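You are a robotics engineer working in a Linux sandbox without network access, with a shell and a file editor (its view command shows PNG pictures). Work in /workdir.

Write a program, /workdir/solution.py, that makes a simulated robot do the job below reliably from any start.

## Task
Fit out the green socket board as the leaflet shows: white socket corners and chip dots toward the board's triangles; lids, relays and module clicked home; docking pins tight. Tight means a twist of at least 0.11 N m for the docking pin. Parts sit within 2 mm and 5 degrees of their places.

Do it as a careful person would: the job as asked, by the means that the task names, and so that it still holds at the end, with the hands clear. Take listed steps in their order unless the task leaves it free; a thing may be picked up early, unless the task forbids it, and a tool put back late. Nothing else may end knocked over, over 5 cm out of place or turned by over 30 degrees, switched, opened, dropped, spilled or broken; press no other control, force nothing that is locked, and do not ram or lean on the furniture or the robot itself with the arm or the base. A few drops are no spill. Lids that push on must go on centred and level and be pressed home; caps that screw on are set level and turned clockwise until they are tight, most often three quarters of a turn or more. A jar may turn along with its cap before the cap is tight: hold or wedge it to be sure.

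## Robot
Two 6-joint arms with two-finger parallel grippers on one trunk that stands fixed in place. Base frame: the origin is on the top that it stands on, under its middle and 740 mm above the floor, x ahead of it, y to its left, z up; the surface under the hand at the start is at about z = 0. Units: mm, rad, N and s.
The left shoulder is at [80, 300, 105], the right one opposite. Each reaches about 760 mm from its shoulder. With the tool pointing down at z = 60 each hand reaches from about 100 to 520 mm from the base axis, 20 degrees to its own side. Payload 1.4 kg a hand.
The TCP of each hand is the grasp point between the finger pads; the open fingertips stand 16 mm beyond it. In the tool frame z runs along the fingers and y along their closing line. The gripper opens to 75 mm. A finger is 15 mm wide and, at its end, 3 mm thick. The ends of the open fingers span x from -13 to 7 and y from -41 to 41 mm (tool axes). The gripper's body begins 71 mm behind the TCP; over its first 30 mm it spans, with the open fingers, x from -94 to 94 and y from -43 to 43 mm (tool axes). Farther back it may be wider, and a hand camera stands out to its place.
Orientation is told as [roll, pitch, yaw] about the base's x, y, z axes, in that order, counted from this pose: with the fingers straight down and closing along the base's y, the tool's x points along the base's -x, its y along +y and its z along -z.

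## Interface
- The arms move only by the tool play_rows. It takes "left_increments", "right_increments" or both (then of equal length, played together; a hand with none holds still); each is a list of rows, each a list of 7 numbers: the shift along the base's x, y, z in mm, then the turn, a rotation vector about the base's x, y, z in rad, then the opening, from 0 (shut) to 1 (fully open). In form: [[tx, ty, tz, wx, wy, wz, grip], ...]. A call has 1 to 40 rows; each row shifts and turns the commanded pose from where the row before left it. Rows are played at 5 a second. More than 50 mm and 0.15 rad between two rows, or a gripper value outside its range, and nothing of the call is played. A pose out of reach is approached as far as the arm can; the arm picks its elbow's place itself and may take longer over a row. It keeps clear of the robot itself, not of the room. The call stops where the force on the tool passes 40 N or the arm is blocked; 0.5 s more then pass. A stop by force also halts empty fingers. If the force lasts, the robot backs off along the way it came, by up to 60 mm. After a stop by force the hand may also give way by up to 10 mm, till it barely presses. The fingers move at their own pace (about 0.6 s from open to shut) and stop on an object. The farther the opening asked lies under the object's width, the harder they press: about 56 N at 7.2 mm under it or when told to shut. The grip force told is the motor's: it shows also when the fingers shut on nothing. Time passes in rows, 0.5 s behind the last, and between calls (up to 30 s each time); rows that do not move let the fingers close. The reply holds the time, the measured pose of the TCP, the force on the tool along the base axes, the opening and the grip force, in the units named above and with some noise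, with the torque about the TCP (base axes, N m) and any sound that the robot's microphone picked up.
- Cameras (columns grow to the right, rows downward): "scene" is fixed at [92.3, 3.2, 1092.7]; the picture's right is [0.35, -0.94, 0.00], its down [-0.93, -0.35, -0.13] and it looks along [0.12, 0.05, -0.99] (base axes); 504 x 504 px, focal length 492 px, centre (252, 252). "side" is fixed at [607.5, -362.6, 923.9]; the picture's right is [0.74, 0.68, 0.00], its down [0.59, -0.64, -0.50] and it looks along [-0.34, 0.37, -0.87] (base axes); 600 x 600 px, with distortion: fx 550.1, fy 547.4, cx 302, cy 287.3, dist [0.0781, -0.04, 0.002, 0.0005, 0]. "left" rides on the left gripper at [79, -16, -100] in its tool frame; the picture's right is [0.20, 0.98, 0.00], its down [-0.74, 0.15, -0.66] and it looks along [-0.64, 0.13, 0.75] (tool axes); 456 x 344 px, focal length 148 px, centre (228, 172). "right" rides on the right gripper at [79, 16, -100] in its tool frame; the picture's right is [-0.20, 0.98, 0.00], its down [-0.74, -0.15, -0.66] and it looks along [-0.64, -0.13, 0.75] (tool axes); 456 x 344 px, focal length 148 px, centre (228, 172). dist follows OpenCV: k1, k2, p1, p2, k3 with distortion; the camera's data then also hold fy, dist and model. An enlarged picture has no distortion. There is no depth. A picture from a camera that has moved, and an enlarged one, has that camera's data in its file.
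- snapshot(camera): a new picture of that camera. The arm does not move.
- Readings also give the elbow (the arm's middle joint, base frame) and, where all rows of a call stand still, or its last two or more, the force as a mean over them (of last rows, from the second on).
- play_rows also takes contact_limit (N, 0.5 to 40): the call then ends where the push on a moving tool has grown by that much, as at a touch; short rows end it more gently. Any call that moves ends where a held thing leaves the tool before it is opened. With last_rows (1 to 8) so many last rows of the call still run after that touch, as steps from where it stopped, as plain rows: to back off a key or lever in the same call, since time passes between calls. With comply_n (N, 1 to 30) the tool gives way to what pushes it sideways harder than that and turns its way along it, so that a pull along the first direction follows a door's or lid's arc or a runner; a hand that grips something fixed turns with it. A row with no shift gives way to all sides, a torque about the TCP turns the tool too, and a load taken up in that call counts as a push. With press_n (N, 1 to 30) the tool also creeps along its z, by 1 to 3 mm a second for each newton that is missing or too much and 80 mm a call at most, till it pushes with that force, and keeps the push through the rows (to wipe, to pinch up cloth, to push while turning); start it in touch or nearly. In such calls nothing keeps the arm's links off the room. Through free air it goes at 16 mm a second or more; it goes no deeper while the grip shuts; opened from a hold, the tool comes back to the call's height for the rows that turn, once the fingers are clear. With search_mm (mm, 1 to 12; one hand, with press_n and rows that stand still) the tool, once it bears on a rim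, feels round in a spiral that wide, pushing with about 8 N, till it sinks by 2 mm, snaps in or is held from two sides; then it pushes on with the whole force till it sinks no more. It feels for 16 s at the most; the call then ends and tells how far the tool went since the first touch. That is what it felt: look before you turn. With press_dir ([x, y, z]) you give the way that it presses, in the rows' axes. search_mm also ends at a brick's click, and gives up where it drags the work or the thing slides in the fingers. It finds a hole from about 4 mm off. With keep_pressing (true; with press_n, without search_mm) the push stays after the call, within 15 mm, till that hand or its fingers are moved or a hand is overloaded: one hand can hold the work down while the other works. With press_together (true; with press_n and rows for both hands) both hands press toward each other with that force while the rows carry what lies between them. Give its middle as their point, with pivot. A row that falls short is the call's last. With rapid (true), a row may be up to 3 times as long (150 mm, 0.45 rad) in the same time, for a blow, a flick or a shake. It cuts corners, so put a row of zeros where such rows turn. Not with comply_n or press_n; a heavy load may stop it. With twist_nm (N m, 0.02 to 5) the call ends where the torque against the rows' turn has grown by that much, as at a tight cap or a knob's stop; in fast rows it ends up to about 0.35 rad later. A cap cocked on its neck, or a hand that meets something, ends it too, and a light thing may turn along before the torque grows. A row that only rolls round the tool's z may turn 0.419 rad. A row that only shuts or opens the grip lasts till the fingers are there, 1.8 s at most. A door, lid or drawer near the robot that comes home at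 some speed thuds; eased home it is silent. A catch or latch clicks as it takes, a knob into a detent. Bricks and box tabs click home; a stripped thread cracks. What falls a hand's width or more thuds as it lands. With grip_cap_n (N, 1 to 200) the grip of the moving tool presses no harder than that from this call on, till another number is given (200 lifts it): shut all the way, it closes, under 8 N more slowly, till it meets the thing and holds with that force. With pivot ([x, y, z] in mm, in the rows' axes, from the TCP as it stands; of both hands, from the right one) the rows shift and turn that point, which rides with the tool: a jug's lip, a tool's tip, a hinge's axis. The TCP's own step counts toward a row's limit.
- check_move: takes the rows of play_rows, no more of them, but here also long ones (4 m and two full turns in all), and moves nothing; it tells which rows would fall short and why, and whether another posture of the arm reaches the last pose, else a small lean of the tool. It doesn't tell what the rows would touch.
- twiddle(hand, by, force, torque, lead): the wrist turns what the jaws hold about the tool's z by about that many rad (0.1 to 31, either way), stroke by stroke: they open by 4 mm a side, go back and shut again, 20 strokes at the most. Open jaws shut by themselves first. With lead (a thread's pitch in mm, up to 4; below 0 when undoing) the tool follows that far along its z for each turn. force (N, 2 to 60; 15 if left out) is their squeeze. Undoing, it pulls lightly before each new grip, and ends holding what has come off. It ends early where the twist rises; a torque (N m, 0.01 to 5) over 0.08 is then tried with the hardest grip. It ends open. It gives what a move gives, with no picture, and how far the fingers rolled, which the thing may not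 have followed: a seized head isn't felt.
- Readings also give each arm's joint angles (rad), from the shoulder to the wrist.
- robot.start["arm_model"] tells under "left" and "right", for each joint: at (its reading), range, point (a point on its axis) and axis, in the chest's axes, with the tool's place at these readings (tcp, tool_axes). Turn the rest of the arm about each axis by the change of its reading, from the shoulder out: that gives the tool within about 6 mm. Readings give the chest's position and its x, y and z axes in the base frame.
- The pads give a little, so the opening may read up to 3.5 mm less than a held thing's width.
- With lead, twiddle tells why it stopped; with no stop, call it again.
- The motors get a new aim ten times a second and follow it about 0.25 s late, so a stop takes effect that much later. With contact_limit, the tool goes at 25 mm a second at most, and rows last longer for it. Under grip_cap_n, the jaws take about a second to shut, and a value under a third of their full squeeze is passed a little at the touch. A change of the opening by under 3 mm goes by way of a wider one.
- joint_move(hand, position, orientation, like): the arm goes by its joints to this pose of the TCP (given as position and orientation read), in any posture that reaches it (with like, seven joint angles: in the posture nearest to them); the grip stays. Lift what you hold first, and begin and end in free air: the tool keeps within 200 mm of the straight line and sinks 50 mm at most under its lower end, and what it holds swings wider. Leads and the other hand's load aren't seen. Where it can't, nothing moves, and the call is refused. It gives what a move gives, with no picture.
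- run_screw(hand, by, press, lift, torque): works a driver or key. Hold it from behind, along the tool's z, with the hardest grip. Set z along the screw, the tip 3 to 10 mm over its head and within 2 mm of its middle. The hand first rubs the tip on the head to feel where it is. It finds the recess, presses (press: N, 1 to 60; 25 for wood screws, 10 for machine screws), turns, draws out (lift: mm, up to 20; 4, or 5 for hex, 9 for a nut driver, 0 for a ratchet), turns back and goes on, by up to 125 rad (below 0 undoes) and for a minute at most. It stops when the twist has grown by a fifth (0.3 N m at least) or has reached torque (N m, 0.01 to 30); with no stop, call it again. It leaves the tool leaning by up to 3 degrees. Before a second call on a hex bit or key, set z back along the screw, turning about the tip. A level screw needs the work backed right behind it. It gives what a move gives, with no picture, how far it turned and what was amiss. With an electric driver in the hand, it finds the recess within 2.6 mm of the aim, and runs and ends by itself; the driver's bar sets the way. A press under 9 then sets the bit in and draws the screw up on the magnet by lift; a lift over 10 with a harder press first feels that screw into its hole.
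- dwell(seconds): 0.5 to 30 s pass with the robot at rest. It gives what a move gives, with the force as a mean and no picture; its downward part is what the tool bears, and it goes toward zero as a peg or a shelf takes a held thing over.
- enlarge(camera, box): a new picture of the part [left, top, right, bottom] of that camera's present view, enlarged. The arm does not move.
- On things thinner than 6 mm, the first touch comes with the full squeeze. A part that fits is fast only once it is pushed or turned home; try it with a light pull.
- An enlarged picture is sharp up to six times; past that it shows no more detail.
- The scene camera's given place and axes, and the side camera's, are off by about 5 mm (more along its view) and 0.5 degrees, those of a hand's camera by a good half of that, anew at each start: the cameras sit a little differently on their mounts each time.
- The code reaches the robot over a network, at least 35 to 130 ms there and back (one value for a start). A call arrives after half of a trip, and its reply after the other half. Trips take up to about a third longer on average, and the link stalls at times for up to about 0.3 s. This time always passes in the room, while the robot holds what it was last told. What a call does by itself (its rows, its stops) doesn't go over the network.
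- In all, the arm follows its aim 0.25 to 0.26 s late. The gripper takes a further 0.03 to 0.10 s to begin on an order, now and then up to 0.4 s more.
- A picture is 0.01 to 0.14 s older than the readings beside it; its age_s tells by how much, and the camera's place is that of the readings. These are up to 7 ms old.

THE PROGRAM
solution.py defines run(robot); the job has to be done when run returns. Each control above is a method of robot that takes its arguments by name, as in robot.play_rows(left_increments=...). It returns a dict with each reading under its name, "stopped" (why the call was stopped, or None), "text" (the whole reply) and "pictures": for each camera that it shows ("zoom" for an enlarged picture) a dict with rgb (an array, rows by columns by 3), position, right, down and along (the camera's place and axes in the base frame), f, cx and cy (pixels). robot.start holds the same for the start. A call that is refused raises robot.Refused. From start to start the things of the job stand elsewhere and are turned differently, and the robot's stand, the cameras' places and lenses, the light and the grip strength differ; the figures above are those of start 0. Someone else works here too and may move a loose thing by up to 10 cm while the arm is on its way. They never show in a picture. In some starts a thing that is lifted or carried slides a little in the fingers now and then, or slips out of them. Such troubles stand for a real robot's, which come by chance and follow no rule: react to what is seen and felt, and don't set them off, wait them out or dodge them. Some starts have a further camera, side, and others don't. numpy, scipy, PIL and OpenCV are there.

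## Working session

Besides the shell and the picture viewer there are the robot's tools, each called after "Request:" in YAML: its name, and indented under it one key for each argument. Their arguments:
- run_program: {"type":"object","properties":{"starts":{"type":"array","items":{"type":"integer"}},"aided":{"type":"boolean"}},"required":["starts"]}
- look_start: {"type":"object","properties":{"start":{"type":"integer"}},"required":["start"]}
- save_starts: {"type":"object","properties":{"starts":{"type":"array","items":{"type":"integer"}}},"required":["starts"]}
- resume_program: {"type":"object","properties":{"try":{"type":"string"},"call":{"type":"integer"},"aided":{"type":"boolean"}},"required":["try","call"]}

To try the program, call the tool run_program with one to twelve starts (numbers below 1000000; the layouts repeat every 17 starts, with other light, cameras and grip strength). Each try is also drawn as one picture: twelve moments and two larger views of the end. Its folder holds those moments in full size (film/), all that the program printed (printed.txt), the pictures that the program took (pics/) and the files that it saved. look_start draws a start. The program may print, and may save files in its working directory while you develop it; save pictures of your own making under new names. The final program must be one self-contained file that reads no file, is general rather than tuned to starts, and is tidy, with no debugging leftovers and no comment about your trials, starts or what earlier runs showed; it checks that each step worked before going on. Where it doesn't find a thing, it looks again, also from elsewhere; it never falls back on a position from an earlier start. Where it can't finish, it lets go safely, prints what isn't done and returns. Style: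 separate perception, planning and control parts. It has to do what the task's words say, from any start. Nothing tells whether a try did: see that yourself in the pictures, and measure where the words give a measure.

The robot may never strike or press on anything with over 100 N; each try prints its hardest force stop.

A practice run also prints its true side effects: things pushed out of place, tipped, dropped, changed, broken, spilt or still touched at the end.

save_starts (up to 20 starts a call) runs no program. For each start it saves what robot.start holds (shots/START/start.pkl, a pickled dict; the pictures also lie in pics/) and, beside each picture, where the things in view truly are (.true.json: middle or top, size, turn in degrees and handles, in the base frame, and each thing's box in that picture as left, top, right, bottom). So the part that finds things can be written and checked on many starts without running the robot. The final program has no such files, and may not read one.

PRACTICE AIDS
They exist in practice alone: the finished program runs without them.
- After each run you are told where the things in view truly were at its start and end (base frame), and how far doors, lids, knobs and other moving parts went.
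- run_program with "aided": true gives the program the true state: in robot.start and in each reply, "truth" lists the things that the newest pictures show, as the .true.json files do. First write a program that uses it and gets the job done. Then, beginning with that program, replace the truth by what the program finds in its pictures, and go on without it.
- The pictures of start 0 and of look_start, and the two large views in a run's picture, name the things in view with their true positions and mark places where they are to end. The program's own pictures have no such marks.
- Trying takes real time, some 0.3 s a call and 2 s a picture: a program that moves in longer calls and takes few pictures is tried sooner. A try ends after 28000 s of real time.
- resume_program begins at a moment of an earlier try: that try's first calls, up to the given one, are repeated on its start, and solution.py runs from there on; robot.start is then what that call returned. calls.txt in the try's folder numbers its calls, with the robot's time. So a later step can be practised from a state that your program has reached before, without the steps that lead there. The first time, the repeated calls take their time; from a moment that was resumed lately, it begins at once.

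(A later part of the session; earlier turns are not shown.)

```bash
        return Planner(self.bench, self.hands.models, self.hands.allows, part, seat, slack, strangers)

    def choose(self, seats):
        """A loose part, one of these seats for it, and the pick that starts it on its way there."""
        parts = self.bench.loose(seats[0].kind)
        costs = {(part, seat): getattr(self.planner(part, seat).straight(self.shunned), "cost", 20.0) for part in parts for seat in seats}

        def total(pair):
            return costs[pair] * 1.01 + sum(cost for other, cost in costs.items() if not set(other) & set(pair))

        for slack, strangers in ((0.0, True), (1.5, True), (1.5, False)):
            for part, seat in sorted(costs, key=total):
                access = self.planner(part, seat, slack, strangers).pick(self.shunned)
                if access is not None:
                    return part, seat, access
        self.shunned.clear()
        raise Setback(f"no hand can get a {seats[0].kind.name} to its seat")

    def advance(self, seats):
        """Bring a part to one of these seats, or to a spot from which it can get there."""
        for _ in range(3):
            part, seat, access = self.choose(seats)
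            self.shunned.add((access.side, access.grasp))
            arm = self.handling.pick(part, access)
            if arm is not None:
                break
            self.shunned.remove((access.side, access.grasp))
        while arm is not None and arm.part is not None:
            step = next(filter(None, (self.planner(part, seat, *ease).onward(arm.side, arm.grasp) for ease in ((0.8, True), (2.0, False)))), None)
            if step is None:
                raise Setback(f"the {part.kind.name} cannot get to its seat as it is held")
            if isinstance(step, Handover):
                arm = self.handling.hand_over(arm, step)
            elif step.mounts:
                self.mounting.mount(arm, seat, step)
            else:
                self.handling.set_down(arm, step)
        self.shunned.discard((access.side, access.grasp))

    def free_hands(self):
        """Set down what the hands hold, and lift them clear of the table."""
        for arm in self.hands.arms.values():
            if arm.part is None:
                arm.set_opening(max(arm.opening, arm.width + 4.5), may_stop=True)
            if arm.pose[2, 3] < 75:
                arm.nudge(EZ * min(75 - arm.pose[2, 3], 45), 8, may_stop=True)
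        for arm in self.hands.arms.values():
            if arm.part is not None:
                self.hands.park(self.hands.other(arm))
                access = self.planner(arm.part, Seat("", arm.part.kind, np.eye(4)), 1.0).anywhere(arm.side, arm.grasp)
                if access is None:
                    raise Setback(f"there is no place to set the {arm.part.kind.name} down")
                self.handling.set_down(arm, access)

    def work(self, step):
        self.shunned.clear()
        for _ in range(self.TRIES):
            seats = [seat for seat in step if seat.part is None and (seat.under is None or seat.under.part is not None)]
            if not seats:
                return
            try:
                self.free_hands()
                self.survey.refresh()
                self.survey.find(seats[0].kind)
                if not self.bench.loose(seats[0].kind):
                    return print(f"No {seats[0].kind.name} is to be found.")
                self.advance(seats)
            except Setback as setback:
                print(f"Setback: {setback}.")

    def prepare(self):
        self.survey.find_board()
        for arm in self.hands.arms.values():
            Calibration(self.hands, arm).run()
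        self.survey.first_look()

    def finish(self):
        self.free_hands()
        for arm in self.hands.arms.values():
            self.hands.park(arm)

    def run(self):
        try:
            self.prepare()
            for step in self.steps:
                self.work(step)
            self.finish()
        except Setback as setback:
            print(f"Gave up: {setback}.")
        undone = [seat.name for step in self.steps for seat in step if seat.part is None]
        print("Not done: " + ", ".join(undone) + "." if undone else "The board is fitted out.")


def run(robot):
    Job(robot).run()
E
python3 - <<'E'
import sys; sys.path.insert(0,'/workdir')
from ed import edit
edit('38_',('''    def move_board(''','''    @staticmethod
    def fill(seat, part, place):
        seat.part, part.pose, part.doubt, part.mounted = part, place, 0.0, True

    def move_board('''))
edit('35_',('''MODULE_SLOT = (0, 48)
''','''MODULE_SLOT = (0, 48)
PIN_ENTRY = 6.3     # how high over its seat a docking pin stands when its thread starts
'''))
edit('64_',('''def variants(''','''def nearest_alike(kind, place, near):
    """The same part's pose, turned to look alike, that is nearest to another pose."""
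    return min((place @ turn(EZ, 2 * math.pi * k / kind.turns) for k in range(kind.turns)), key=lambda other: gap(other, near)[1])


def variants('''))
E
cat > exp/dbg.py <<'E'
# ---- dev trace (appended by build.py) ----
import time,os,sys,pickle,traceback,functools
from PIL import Image
_T=open('trace.txt','w',buffering=1); NC=[0]; T0=time.time(); DEPTH=[0]; JOB=[None]
def tr(*a): _T.write(f'{NC[0]:4d} '+' '*DEPTH[0]+' '.join(map(str,a))+'\n')
def f1(x,n=1): return '['+' '.join(f'{v:.{n}f}' for v in np.ravel(x))+']'
def dd(a,b): s,r=difference(a,b); return f1(s,1)+f1(r/DEG,1)
_print=print
def print(*a): tr('PRINT',*a); _print(NC[0],*a)
_call=Link.call; LOOK=[None,[]]
def flush():
    if LOOK[0] is not None and LOOK[1]:
        view,cam,n=LOOK[0]; im=cv2.resize(view.rgb,None,fx=1.5,fy=1.5,interpolation=cv2.INTER_CUBIC)
        for k,(tag,shape,place,scr) in enumerate(LOOK[1]):
            o=Outline(view,cam,shape,place,scr)
            for u in np.round((o.pixels+.5)*1.5-.5).astype(int): im[max(0,u[1]):u[1]+2,max(0,u[0]):u[0]+1]=[(255,0,255),(255,255,0),(0,255,255)][k%3]
        Image.fromarray(im).save(f'o{n:04d}_{LOOK[1][0][0]}.jpg',quality=82)
    LOOK[0]=None; LOOK[1]=[]
def call(self,control,**a):
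    NC[0]+=1; r=_call(self,control,**a)
    if control=='play_rows':
        x={k:v for k,v in r.items() if not k.startswith(('left_','right_','chest')) and 'joints allow' not in k and k not in('t','stopped','text','pictures','truth')}
        if r['stopped'] or x: tr('  !!',r['stopped'] or '',x or '')
    return r
Link.call=call
_look=Arm.look
def look(self,*a):
    flush(); v,c=_look(self,*a); LOOK[0]=(v,c,NC[0]); return v,c
Arm.look=look
def _fit(name,shape,scr,guess):
    f=globals()[name]
    @functools.wraps(f)
    def g(*a,**k):
        r=f(*a,**k)
        if r is not None and LOOK[0] is not None and sys._getframe(1).f_code.co_name not in('fit_resting','fit_held','fit_board','find_slab','recognise'):
            LOOK[1].append((name[-5:].strip('_'),shape(a),r.pose,scr(a))); tr(f'  {name} {r.support:.2f} len {r.length:.0f}',dd(guess(a),r.pose) if guess else nearest_axis(r.pose[2,:3]))
        return r
    globals()[name]=g
_fit('fit_resting',lambda a:a[0].shape,lambda a:a[4],lambda a:a[1])
_fit('recognise',lambda a:a[0].shape,lambda a:a[4],None)
_fit('fit_held',lambda a:a[0].shape,lambda a:a[5],lambda a:a[2]@a[1])
_fit('fit_seated',lambda a:a[0].shape,lambda a:a[4],lambda a:a[1])
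_fit('fit_board',lambda a:BOARD_SHAPE,lambda a:a[3],lambda a:a[0])
_fit('search_shape',lambda a:a[0],lambda a:a[6] if len(a)>6 else [],lambda a:a[1])
def show(x):
    if isinstance(x,Access): return f'Acc({x.side} w{x.grasp.width} gap{(x.opening-x.grasp.width)/2:.0f} lean{math.degrees(math.acos(min(1,-x.tool[2,2]))):.0f} at{f1(x.place[:3,3],0)} c{x.cost:.1f}{" mounts"*x.mounts})'
    if isinstance(x,Handover): return f'Handover(w{x.grasp.width} c{x.cost:.1f})'
    if isinstance(x,Part): return f'{x.kind.name}{f1(x.middle,0)}{"" if x.up==UP else x.up}'
    if isinstance(x,(Seat,Kind)): return x.name
    if isinstance(x,Arm): return x.side
    if isinstance(x,(list,tuple)): return '('+', '.join(map(show,x))+')'
    if isinstance(x,np.ndarray): return f1(x[:3,3] if x.shape==(4,4) else x) if x.size<=16 else f'{len(x)} pts'
    if isinstance(x,float): return f'{x:.2f}'
    return str(x) if isinstance(x,(bool,int,str,type(None),np.bool_)) else ''
def watch(cls,*names,after=None,quiet=False):
    for name in names:
        def make(f,name):
            def g(self,*a,**k):
                t=time.process_time()
                if not quiet: tr(name,*map(show,a)); DEPTH[0]+=1
                try: r=f(self,*a,**k)
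                except Setback as e: tr('SETBACK',e); raise
                finally: DEPTH[0]-=not quiet
                t=time.process_time()-t
                if quiet or after or (r is not None and show(r)) or t>8: tr('=',name,show(r),after(self,a,r) if after else '',f'cpu {t:.0f}s' if t>3 else '')
                return r
            return g
        setattr(cls,name,make(getattr(cls,name),name))
def force(arm): return f'F{f1(arm.reading("contact_force"),0)} w{arm.width}'
watch(Job,'choose','work'); watch(Handling,'pick','set_down','hand_over'); watch(Mounting,'mount','_insert'); watch(Survey,'_look_at')
watch(Mounting,'_measure',quiet=True,after=lambda s,a,r:'OFF '+dd(r,a[0].held_pose)+' '+force(a[0]))
watch(Arm,'take',quiet=True,after=lambda s,a,r:force(s))
watch(Screwing,'_stroke',quiet=True,after=lambda s,a,r:f'tq {a[0].reading("wrist_torque")[2]} '+force(a[0])); watch(Screwing,'_sight',quiet=True)
def drawmap(t,bench,name):
    im=(np.exp(t.logarithms)).clip(0,255).astype(np.uint8).copy(); im[~t.seen]=im[~t.seen]//3+np.array([50,0,50],np.uint8)
    for bodies,c in ((bench.bodies(strangers=False),(255,255,0)),(bench.strangers,(255,0,255))):
        for solid,f,g in bodies:
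            P=transform(f,solid.corners); P=P[P[:,2]<P[:,2].min()+1] if c[1]==0 else P
            cv2.polylines(im,[cv2.convexHull(np.round(t.cells(P)[:,::-1]).astype(np.int32))],True,c,1)
    Image.fromarray(im[::-1,::-1]).save(name,quality=85)
_discover=discover
def discover(finders,bench):
    n=len(bench.parts); r=_discover(finders,bench)
    if len(bench.parts)>n: tr('found',*map(show,bench.parts[n:]),'| missing',[k.name for k in KINDS if bench.missing(k)>0],'spare',len(r))
    elif any(bench.missing(k)>0 for k in KINDS): tr('missing',[k.name for k in KINDS if bench.missing(k)>0])
    for k,F in enumerate(finders): drawmap(F.table,bench,f'm{NC[0]:04d}_{k}.jpg')
    return r
_still=PartFinder.still_there
def still(self,p):
    r=_still(self,p)
    if not r: tr('GONE',show(p))
    return r
PartFinder.still_there=still
watch(Bench,'move_board',quiet=True,after=lambda s,a,r:f1(s.board[:2,3]))
def save(job):
    b,h,S=job.bench,job.hands,job.survey; first=S.first
    small=type('M',(),{})
    D=dict(nc=NC[0],start=START[0],board=b.board,tray=b.tray,fixtures=b.fixtures,strangers=b.strangers,hidden=S.hidden,blind=S.blind_spots,camera=S.camera,
      parts=[(KINDS.index(p.kind),p.pose,p.doubt,p.mounted) for p in b.parts],seats=[[b.parts.index(s.part) if s.part else None for s in st] for st in job.steps],
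      arms={s:(a.model.errors,a.opening) for s,a in h.arms.items()})
    for k in ('fixtures','strangers','hidden'): D[k]=[(so.corners.reshape(2,-1,3),f,g) for so,f,g in D[k]]
    if not os.path.exists('first.pkl'): pickle.dump((first.logarithms.astype(np.float16),first.seen),open('first.pkl','wb'))
    if len(glob.glob('state*.pkl')): D['start']=None
    pickle.dump(D,open(f'state{NC[0]}.pkl','wb')); tr('STATE',NC[0],'t',h.link.readings['t'],'real %.0f cpu %.0f'%(time.time()-T0,time.process_time()))
import glob; START=[None]
_refresh=Survey.refresh
def refresh(self):
    if not any(a.part for a in self.hands.arms.values()) and sys._getframe(1).f_code.co_name=='work': save(JOB[0])
    _refresh(self)
Survey.refresh=refresh
def load(robot,path):
    D=pickle.load(open(path,'rb')); d=os.path.dirname(path); now=robot.start
    START[0]=next(x for x in (pickle.load(open(p,'rb'))['start'] for p in glob.glob(d+'/state*.pkl')) if x)
    class R: start=START[0]
    job=Job(R); job.hands.link.robot=robot; job.hands.link.readings=now if 'left_position' in now else robot.dwell(seconds=.5); b,S=job.bench,job.survey; NC[0]=D['nc']
    for k in ('fixtures','strangers','hidden'): D[k]=[(Solid('',*c),f,g) for c,f,g in D[k]]
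    b.board,b.tray,b.fixtures,b.strangers,S.hidden,S.blind_spots,S.camera=[D[k] for k in('board','tray','fixtures','strangers','hidden','blind','camera')]
    b.parts=[Part(KINDS[k],*x) for k,*x in D['parts']]; S.first=type('M',(),{})(); S.first.logarithms,S.first.seen=pickle.load(open(d+'/first.pkl','rb'))
    for st,ix in zip(job.steps,D['seats']):
        for s,i in zip(st,ix): s.part=None if i is None else b.parts[i]
    for s,a in job.hands.arms.items(): a.model.set_errors(D['arms'][s][0]); a.opening=D['arms'][s][1]
    job.prepare=lambda:None
    return job
CFG={}
if os.path.exists('/workdir/cfg.py'): exec(open('/workdir/cfg.py').read())
def run(robot):
    if robot.start.get('t',0)>1 or 'arm_model' not in robot.start: job=load(robot,CFG['state'])
    else: START[0]=robot.start; job=Job(robot)
    JOB[0]=job
    if 'skip' in CFG: job.steps=[[] if k in CFG['skip'] else st for k,st in enumerate(job.steps)]
    if 'hook' in CFG: CFG['hook'](job)
    try: job.run()
    except BaseException: tr(traceback.format_exc()); raise
    finally: flush(); _print('calls',NC[0],'t',job.hands.link.readings['t'],'real %.0f cpu %.0f'%(time.time()-T0,time.process_time()))
E
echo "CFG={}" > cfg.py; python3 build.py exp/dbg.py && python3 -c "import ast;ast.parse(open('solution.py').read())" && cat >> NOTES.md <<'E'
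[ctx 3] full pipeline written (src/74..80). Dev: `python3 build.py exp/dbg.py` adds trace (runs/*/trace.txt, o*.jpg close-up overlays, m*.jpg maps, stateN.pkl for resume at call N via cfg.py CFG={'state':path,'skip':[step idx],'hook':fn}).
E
```

```text
(no output)
```

Request:
run_program:
  starts: [3,0]

```text
start 3: the program ran to its end; ended at 1992 s after 3636 calls; force stops 0; side effects: none; picture: runs/021_start3/film.png
truly, at the start (base frame, mm): test socket middle [215.0, 147.0, 8.0], turned -22.0 degrees; set-up chip middle [306.0, -225.0, 23.0], turned 180.0 degrees; heat sink middle [421.0, 165.0, 14.0], turned 13.0 degrees; test socket middle [100.0, 159.0, 8.0], turned -138.0 degrees; set-up chip middle [306.0, -297.0, 23.0], turned -90.0 degrees; heat sink middle [470.0, 239.0, 14.0], turned -176.0 degrees; socket lid middle [256.0, 324.0, 9.0], turned 87.0 degrees; docking pin middle [212.0, 20.0, 26.0], turned 20.0 degrees; socket lid middle [303.0, 197.0, 9.0], turned -13.0 degrees; docking pin middle [232.0, -284.0, 26.0], turned 135.0 degrees; plug-in relay middle [395.0, -450.0, 16.0], turned 170.0 degrees; plug-in relay middle [481.0, 174.0, 16.0], turned -52.0 degrees; plug-in relay middle [444.0, -383.0, 16.0], turned 79.0 degrees; plug-in relay middle [479.0, -2.0, 16.0], turned -49.0 degrees; memory module middle [339.0, -399.0, 6.0], turned -60.0 degrees; relay and chip board middle [366.0, -261.0, 11.0], turned -90.0 degrees
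truly, at the end (base frame, mm): test socket middle [343.0, -72.0, 26.0], turned -90.0 degrees; set-up chip middle [343.0, -72.0, 31.0], turned -90.0 degrees; heat sink middle [421.0, 165.0, 14.0], turned 13.0 degrees; test socket middle [343.0, 12.0, 26.0], turned -90.0 degrees; set-up chip middle [343.0, 12.0, 31.0], turned -89.0 degrees; heat sink middle [343.0, -72.0, 47.0], turned -90.0 degrees; socket lid middle [256.0, 324.0, 9.0], turned 87.0 degrees; docking pin middle [343.0, 73.0, 42.0], turned 51.0 degrees; socket lid middle [343.0, -72.0, 33.0], turned 0.0 degrees; docking pin middle [343.0, -133.0, 42.0], turned -100.0 degrees; plug-in relay middle [413.0, 38.0, 36.0], turned -90.0 degrees; plug-in relay middle [413.0, -98.0, 35.0], turned -90.0 degrees; plug-in relay middle [413.0, -65.0, 35.0], turned 90.0 degrees; plug-in relay middle [413.0, 5.0, 35.0], turned -90.0 degrees; memory module middle [413.0, -30.0, 34.0], turned 90.0 degrees; suction cup middle [329.0, 395.0, 21.0], turned -90.0 degrees
606 Setback: the chip on site 1 does not sit in its place.
620 Setback: no hand can get a chip to its seat.
631 Setback: no hand can get a chip to its seat.
642 Setback: no hand can get a chip to its seat.
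653 Setback: no hand can get a chip to its seat.
664 Setback: no hand can get a chip to its seat.
675 Setback: no hand can get a chip to its seat.
686 Setback: no hand can get a chip to its seat.
697 Setback: no hand can get a chip to its seat.
708 Setback: no hand can get a chip to its seat.
719 Setback: no hand can get a chip to its seat.
1187 Setback: the black relay in K2 does not go in.
1386 Setback: the black relay in K4 does not go in.
3202 Setback: the black relay in K4 does not go in.
3407 Setback: the black relay in K4 does not go in.
3546 Setback: the module is not where it was.
3636 Not done: chip on site 1, lid on site 1, heat sink on site 1.
calls 3636 t 1991.8 real 4003 cpu 205

start 0: the program ran to its end; ended at 4176 s after 15185 calls; force stops 0; side effects: none; picture: runs/021_start0/film.png
truly, at the start (base frame, mm): test socket middle [490.0, 48.0, 8.0], turned 68.0 degrees; set-up chip middle [305.0, -132.0, 23.0], turned -180.0 degrees; heat sink middle [498.0, 192.0, 14.0], turned -33.0 degrees; test socket middle [321.0, 342.0, 8.0], turned -106.0 degrees; set-up chip middle [305.0, -204.0, 23.0], turned -90.0 degrees; heat sink middle [534.0, 399.0, 14.0], turned -66.0 degrees; socket lid middle [200.0, 9.0, 9.0], turned 153.0 degrees; docking pin middle [141.0, 128.0, 26.0], turned -175.0 degrees; socket lid middle [457.0, 368.0, 9.0], turned -122.0 degrees; docking pin middle [177.0, -191.0, 26.0], turned 22.0 degrees; plug-in relay middle [483.0, -130.0, 16.0], turned 135.0 degrees; plug-in relay middle [562.0, -244.0, 16.0], turned 65.0 degrees; plug-in relay middle [500.0, -44.0, 16.0], turned -81.0 degrees; plug-in relay middle [277.0, -61.0, 11.0], turned 100.0 degrees; memory module middle [498.0, -205.0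, 6.0], turned 94.0 degrees; relay and chip board middle [365.0, -168.0, 11.0], turned -90.0 degrees
truly, at the end (base frame, mm): test socket middle [342.0, 29.0, 26.0], turned -90.0 degrees; set-up chip middle [342.0, 113.0, 31.0], turned -90.0 degrees; heat sink middle [342.0, 112.0, 47.0], turned 0.0 degrees; test socket middle [342.0, 113.0, 26.0], turned -90.0 degrees; set-up chip middle [342.0, 29.0, 31.0], turned -89.0 degrees; heat sink middle [343.0, 28.0, 47.0], turned -180.0 degrees; socket lid middle [342.0, 113.0, 33.0], turned 180.0 degrees; docking pin middle [342.0, 173.0, 42.0], turned -54.0 degrees; socket lid middle [342.0, 29.0, 33.0], turned -180.0 degrees; docking pin middle [343.0, -33.0, 42.0], turned 117.0 degrees; plug-in relay middle [412.0, 139.0, 35.0], turned 90.0 degrees; plug-in relay middle [413.0, 106.0, 35.0], turned -90.0 degrees; plug-in relay middle [413.0, 36.0, 35.0], turned -90.0 degrees; plug-in relay middle [228.0, 6.0, 11.0], turned -150.0 degrees; memory module middle [412.0, 71.0, 35.0], turned -90.0 degrees; suction cup middle [329.0, 495.0, 21.0], turned -90.0 degrees
969 Setback: the orange relay in K3 does not go in.
1266 Setback: the orange relay in K3 does not go in.
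1563 Setback: the black relay in K2 does not go in.
1829 Setback: the black relay in K2 does not go in.
2035 Setback: the black relay in K2 does not go in.
2254 Setback: the black relay in K2 does not go in.
2401 Setback: the black relay in K4 does not go in.
15113 Setback: the module is not where it was.
15185 Not done: black relay in K4.
calls 15185 t 4176.4 real 8876 cpu 778
```

```bash
cd /workdir; sed -n 1,75p runs/021_start3/trace.txt | cut -c1-200
```

```text
  12   search_shape 0.59 len 1505 [-0.3 0.2 -0.2][0.1 0.2 -0.0]
  16   search_shape 0.75 len 5469 [1.9 -12.6 12.6][-1.5 -2.3 -0.5]
  20   search_shape 0.83 len 4879 [-1.2 -3.7 0.2][-0.5 0.2 -0.4]
  24   search_shape 0.82 len 4985 [-0.4 1.1 0.1][-0.2 -0.5 -0.1]
  28   search_shape 0.84 len 5782 [0.3 0.4 -0.4][0.0 0.2 0.1]
  32   search_shape 0.81 len 6173 [-0.8 -1.4 0.5][0.0 -0.0 0.1]
  36   search_shape 0.87 len 5401 [-0.4 -1.6 -0.1][-0.3 -0.1 -0.2]
  39   search_shape 0.55 len 1490 [1.7 0.0 -0.1][-0.3 -0.0 -0.2]
  43   search_shape 0.66 len 5327 [-7.5 5.4 3.5][1.3 0.2 2.7]
  47   search_shape 0.73 len 5001 [-1.0 -1.4 -1.4][0.2 0.0 0.1]
  51   search_shape 0.71 len 5964 [-1.0 -0.7 -0.5][-0.2 0.0 -0.1]
  55   search_shape 0.72 len 5591 [-0.4 0.6 0.4][0.0 -0.2 -0.0]
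  59   search_shape 0.70 len 4896 [-0.1 -0.1 0.7][0.3 0.2 0.2]
  63   search_shape 0.71 len 4874 [0.6 -0.4 0.4][-0.0 0.2 0.0]
  85 found lid[310 199 8] socket[222 150 8] socket[107 162 8] orange relay[447 -380 15] orange relay[398 -447 15] module[342 -396 6](0, 1, 0) chip[310 -222 23] black relay[484 0 15] chip[310 -294 23] 
  85 _look_at [200.0 300.0 12.0]
  89 found lid[262 329 9] | missing [] spare 0
  89 work (left docking pin, right docking pin)
  91  STATE 91 t 86.4 real 120 cpu 21
 102  choose (left docking pin, right docking pin)
 106  = choose (docking pin[218 23 26], left docking pin, Acc(left w20 gap6 lean0 at[218 23 0] c0.6))  
 106  pick docking pin[218 23 26] Acc(left w20 gap6 lean0 at[218 23 0] c0.6)
 110     fit_resting 0.73 len 532 [-0.8 0.4 -0.5][0.0 0.3 0.9]
 110     recognise 0.73 len 531 (0, 0, 1)
 115   = take True F[0 -1 -1] w18.1 
 118     fit_held 0.78 len 534 [-0.3 0.0 0.3][0.1 0.1 0.2]
 118  = pick left  
 118  mount left left docking pin Acc(left w20 gap6 lean0 at[349 76 16] c0.0 mounts)
 123     fit_held 0.76 len 447 [0.1 -0.0 -0.2][0.2 -0.2 0.1]
 123     fit_board 0.74 len 2671 [-0.7 0.7 -0.0][0.0 0.2 -0.0]
 123   = _measure [348.0 76.2 15.8] OFF [0.2 -1.1 14.6][0.2 -0.2 0.3] F[-1 -0 1] w18.1 
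 125     fit_held 0.75 len 443 [-0.0 -0.0 -0.0][0.1 -0.0 0.1]
 125     fit_board 0.75 len 2546 [0.2 1.5 0.2][-0.0 0.2 0.1]
 125   = _measure [348.6 77.0 15.9] OFF [-1.6 -0.8 10.7][0.0 0.3 -0.1] F[2 -3 -0] w18.1 
 127     fit_held 0.76 len 442 [-0.0 -0.0 -0.1][0.1 -0.1 0.0]
 127     fit_board 0.75 len 2557 [0.4 1.8 0.3][-0.0 0.2 0.1]
 127   = _measure [348.9 77.3 16.1] OFF [-0.1 0.0 10.9][-0.1 0.0 0.1] F[1 -3 -1] w18.1 
 127   _insert left left docking pin [348.6 75.5 15.7] [348.9 77.3 16.1]
 130      fit_held 0.76 len 434 [0.2 0.4 0.3][0.4 -0.3 0.0]
 130      fit_board 0.75 len 2498 [-0.3 1.5 -0.2][0.1 0.1 -0.1]
 130    = _measure [348.5 77.1 15.7] OFF [0.0 -0.5 5.7][0.4 -0.4 0.2] F[1 -0 2] w18.1 
 130   = _insert True  
 131   = _stroke (0.51, False) tq 0.04 F[2 -3 4] w18.1 
 133     fit_board 0.79 len 2128 [0.1 1.6 -0.1][0.1 0.1 0.0]
 133     search_shape 0.81 len 555 [0.1 -0.2 -0.2][0.1 0.2 0.0]
 133   = _sight ([348.6 77.1 15.7], 6.13)  
 137   = _stroke (3.89, False) tq 0.06 F[3 -4 2] w18.5 
 139     fit_board 0.79 len 2164 [0.1 1.7 -0.2][0.1 0.1 0.1]
 139     search_shape 0.80 len 551 [0.1 -0.2 -0.6][0.1 0.1 0.0]
 139   = _sight ([348.6 77.2 15.6], 5.57)  
 144   = _stroke (3.90, False) tq 0.05 F[4 -4 1] w18.6 
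 146     fit_board 0.78 len 2132 [0.1 1.6 -0.1][0.0 0.1 0.0]
 146     search_shape 0.80 len 551 [0.1 -0.1 -0.4][0.1 0.1 0.0]
 146   = _sight ([348.7 77.1 15.7], 5.15)  
 151   = _stroke (3.89, False) tq 0.02 F[2 -3 2] w18.4 
 153     fit_board 0.77 len 2136 [0.2 1.3 -0.4][-0.1 0.2 0.0]
 153     search_shape 0.80 len 547 [0.1 0.0 -0.5][0.2 -0.0 -0.0]
 153   = _sight ([348.8 76.9 15.3], 4.67)  
 158   = _stroke (3.89, False) tq 0.07 F[4 -5 2] w18.9 
 160     fit_board 0.78 len 2133 [0.5 1.8 -0.4][0.1 0.2 0.1]
 160     search_shape 0.79 len 546 [0.1 -0.1 -0.8][0.0 0.2 0.0]
 160   = _sight ([348.9 77.2 15.5], 3.86)  
 165   = _stroke (3.89, False) tq 0.07 F[3 -5 1] w18.3 
 167     fit_board 0.78 len 2082 [-0.3 1.0 -0.2][0.0 0.1 -0.2]
 167     search_shape 0.79 len 544 [0.1 -0.0 -0.4][-0.0 0.1 0.0]
 167   = _sight ([348.6 76.6 15.5], 3.46)  
 172   = _stroke (3.89, False) tq 0.09 F[4 -4 1] w18.7 
 174     fit_board 0.79 len 2107 [0.2 1.7 -0.1][0.1 0.0 0.0]
 174     search_shape 0.76 len 543 [0.1 -0.2 -0.8][-0.1 0.3 0.0]
 174   = _sight ([348.7 77.2 15.7], 2.65)  
 179   = _stroke (3.89, False) tq 0.03 F[2 -4 2] w18.3 
 181     fit_board 0.78 len 2090 [-0.2 1.2 -0.3][0.1 0.1 -0.1]
 181     search_shape 0.76 len 536 [0.0 -0.1 -0.4][-0.1 0.3 0.0]
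 181   = _sight ([348.5 76.7 15.5], 2.25)  
 186   = _stroke (3.90, False) tq 0.08 F[4 -4 2] w18.7 
```

```bash
cd /workdir && grep -n "STATE\|PRINT" runs/021_start3/trace.txt | cut -c1-120 | awk 'NR%1==0' | head -60 | grep -v "no hand"; awk '$1>=540 && $1<=612' runs/021_start3/trace.txt | cut -c1-170
```

```text
19:  91  STATE 91 t 86.4 real 120 cpu 21
93: 214  STATE 214 t 309.4 real 421 cpu 27
171: 330  STATE 330 t 516.1 real 714 cpu 33
208: 394  STATE 394 t 561.9 real 785 cpu 36
240: 502  STATE 502 t 605.5 real 864 cpu 39
277: 556  STATE 556 t 644.9 real 935 cpu 43
315: 606  PRINT Setback: the chip on site 1 does not sit in its place.
316: 609  STATE 609 t 682.7 real 1005 cpu 45
320: 622  STATE 622 t 690.9 real 1020 cpu 47
324: 633  STATE 633 t 695.2 real 1030 cpu 49
328: 644  STATE 644 t 699.4 real 1041 cpu 51
332: 655  STATE 655 t 703.4 real 1052 cpu 53
336: 666  STATE 666 t 708.0 real 1063 cpu 56
340: 677  STATE 677 t 712.3 real 1073 cpu 58
344: 688  STATE 688 t 716.0 real 1083 cpu 59
348: 699  STATE 699 t 720.0 real 1093 cpu 61
352: 710  STATE 710 t 723.8 real 1103 cpu 63
358: 721  STATE 721 t 727.4 real 1114 cpu 64
395: 775  STATE 775 t 762.5 real 1176 cpu 66
434: 833  STATE 833 t 809.9 real 1253 cpu 70
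502: 932  STATE 932 t 895.9 real 1436 cpu 79
541: 987  STATE 987 t 940.6 real 1523 cpu 83
702:1187  PRINT Setback: the black relay in K2 does not go in.
705:1197  STATE 1197 t 1114.2 real 1921 cpu 96
854:1386  PRINT Setback: the black relay in K4 does not go in.
857:1398  STATE 1398 t 1279.9 real 2288 cpu 105
942:1497  STATE 1497 t 1358.6 real 2459 cpu 113
1111:3202  PRINT Setback: the black relay in K4 does not go in.
1114:3216  STATE 3216 t 1653.8 real 3214 cpu 185
1269:3407  PRINT Setback: the black relay in K4 does not go in.
1272:3420  STATE 3420 t 1814.6 real 3645 cpu 192
1353:3530  STATE 3530 t 1901.9 real 3840 cpu 196
1360:3546  PRINT Setback: the module is not where it was.
1361:3549  STATE 3549 t 1916.4 real 3864 cpu 199
1408:3636 PRINT Not done: chip on site 1, lid on site 1, heat sink on site 1.
 540     fit_held 0.67 len 821 [-0.0 0.4 -1.0][0.6 0.1 0.2]
 540     fit_board 0.78 len 2290 [-0.9 -1.1 0.3][-0.2 0.2 -0.1]
 540   = _measure [347.1 -70.4 29.7] OFF [0.6 0.8 7.3][0.3 0.0 0.1] F[-4 -2 -1] w29.9 
 542     fit_held 0.63 len 817 [0.1 0.3 -0.4][0.5 0.1 -0.0]
 542     fit_board 0.79 len 2253 [-0.9 -0.9 0.4][-0.2 0.2 -0.2]
 542   = _measure [347.0 -70.1 29.8] OFF [-0.1 0.2 5.7][0.6 0.3 0.1] F[0 3 0] w29.9 
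 542   _insert right chip on site 2 [348.0 -69.5 29.2] [347.0 -70.1 29.8]
 545      fit_held 0.65 len 640 [0.1 0.4 -0.7][1.0 0.4 0.1]
 545      fit_board 0.78 len 2320 [-1.3 -0.4 -0.1][-0.2 0.2 -0.1]
 545    = _measure [346.7 -69.7 29.3] OFF [0.1 -1.2 1.5][0.9 0.0 0.2] F[4 5 8] w29.9 
 548   = _insert True  
 553     fit_board 0.79 len 2136 [-1.4 -1.1 0.5][-0.2 0.2 -0.1]
 553     fit_seated 0.68 len 661 [0.1 0.5 -1.2][-3.2 -1.1 -0.5]
 556  STATE 556 t 644.9 real 935 cpu 43
 567  choose (chip on site 1)
 567  = choose (chip[310 -294 23], chip on site 1, Acc(right w31 gap6 lean8 at[310 -294 21] c2.5))  
 567  pick chip[310 -294 23] Acc(right w31 gap6 lean8 at[310 -294 21] c2.5)
 571     fit_resting 0.64 len 1025 [0.5 -0.8 -1.7][-0.1 -0.1 0.3]
 574   = take True F[2 -0 1] w29.6 
 577     fit_held 0.78 len 1075 [0.5 -0.2 1.1][0.2 1.5 0.2]
 577  = pick right  
 577  mount right chip on site 1 Acc(right w31 gap6 lean9 at[348 15 32] c0.5 mounts)
 582     fit_held 0.54 len 832 [-1.2 0.1 0.5][-0.5 -2.6 -0.1]
 582     fit_board 0.79 len 1894 [0.5 -0.1 0.5][0.1 -0.0 -0.2]
 582   = _measure [349.0 14.5 29.7] OFF [-1.1 0.2 10.1][-0.5 -2.6 -0.1] F[1 2 0] w29.6 
 584     fit_held 0.61 len 816 [-0.3 0.3 0.2][0.2 -0.6 0.2]
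 584     fit_board 0.81 len 1987 [0.1 0.3 0.3][0.1 0.1 -0.2]
 584   = _measure [348.6 14.9 29.6] OFF [0.9 -0.0 8.5][0.2 -1.1 -0.1] F[-2 0 -1] w29.6 
 586     fit_held 0.58 len 828 [0.3 -0.3 -0.2][-0.1 0.6 -0.4]
 586     fit_board 0.81 len 1944 [0.1 0.2 0.0][0.1 0.2 -0.2]
 586   = _measure [348.7 14.8 29.3] OFF [-0.5 0.0 7.1][-0.2 0.6 -0.1] F[-5 -3 -2] w29.6 
 588     fit_held 0.60 len 837 [-0.4 0.1 0.4][-0.0 0.3 -0.0]
 588     fit_board 0.81 len 1956 [0.3 0.1 0.3][-0.0 0.1 -0.2]
 588   = _measure [348.7 14.7 29.5] OFF [-0.4 -0.4 7.0][-0.3 0.9 -0.2] F[-1 -1 -1] w29.6 
 590     fit_held 0.60 len 818 [-0.0 0.0 0.1][0.0 0.2 0.1]
 590     fit_board 0.81 len 2229 [-0.6 1.1 0.7][0.0 0.0 0.1]
 590   = _measure [347.6 15.6 29.9] OFF [1.0 -0.6 5.1][0.0 0.4 0.1] F[4 3 0] w29.6 
 592     fit_held 0.62 len 823 [0.1 -0.1 -0.2][-0.0 -0.5 -0.1]
 592     fit_board 0.80 len 2279 [-0.9 1.4 0.9][0.0 -0.1 0.1]
 592   = _measure [347.4 15.9 30.1] OFF [0.3 -0.5 6.3][0.3 -0.4 0.1] F[4 3 0] w29.6 
 594     fit_held 0.59 len 818 [0.6 -0.0 -0.9][0.2 -2.3 0.1]
 594     fit_board 0.82 len 2323 [-0.8 1.1 1.0][0.1 0.0 -0.0]
 594   = _measure [347.6 15.6 30.2] OFF [0.7 -0.2 6.5][0.2 -2.7 -0.0] F[5 6 0] w29.6 
 595   _insert right chip on site 1 [348.3 14.5 29.2] [347.6 15.6 30.2]
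 598      fit_held 0.58 len 693 [-1.4 0.3 1.4][-0.3 0.3 -0.1]
 598      fit_board 0.82 len 1907 [-0.0 -0.0 0.2][-0.0 0.1 -0.2]
 598    = _measure [348.5 14.6 29.5] OFF [-2.4 1.0 2.2][-0.3 0.1 -0.2] F[3 4 5] w29.6 
 601   = _insert True  
 606     fit_board 0.82 len 1869 [0.2 0.3 0.4][0.1 0.0 -0.1]
 606     fit_seated 0.56 len 919 [-0.2 0.2 -0.6][3.9 0.8 -0.3]
 606   SETBACK the chip on site 1 does not sit in its place
 606  PRINT Setback: the chip on site 1 does not sit in its place.
 609  STATE 609 t 682.7 real 1005 cpu 45
```

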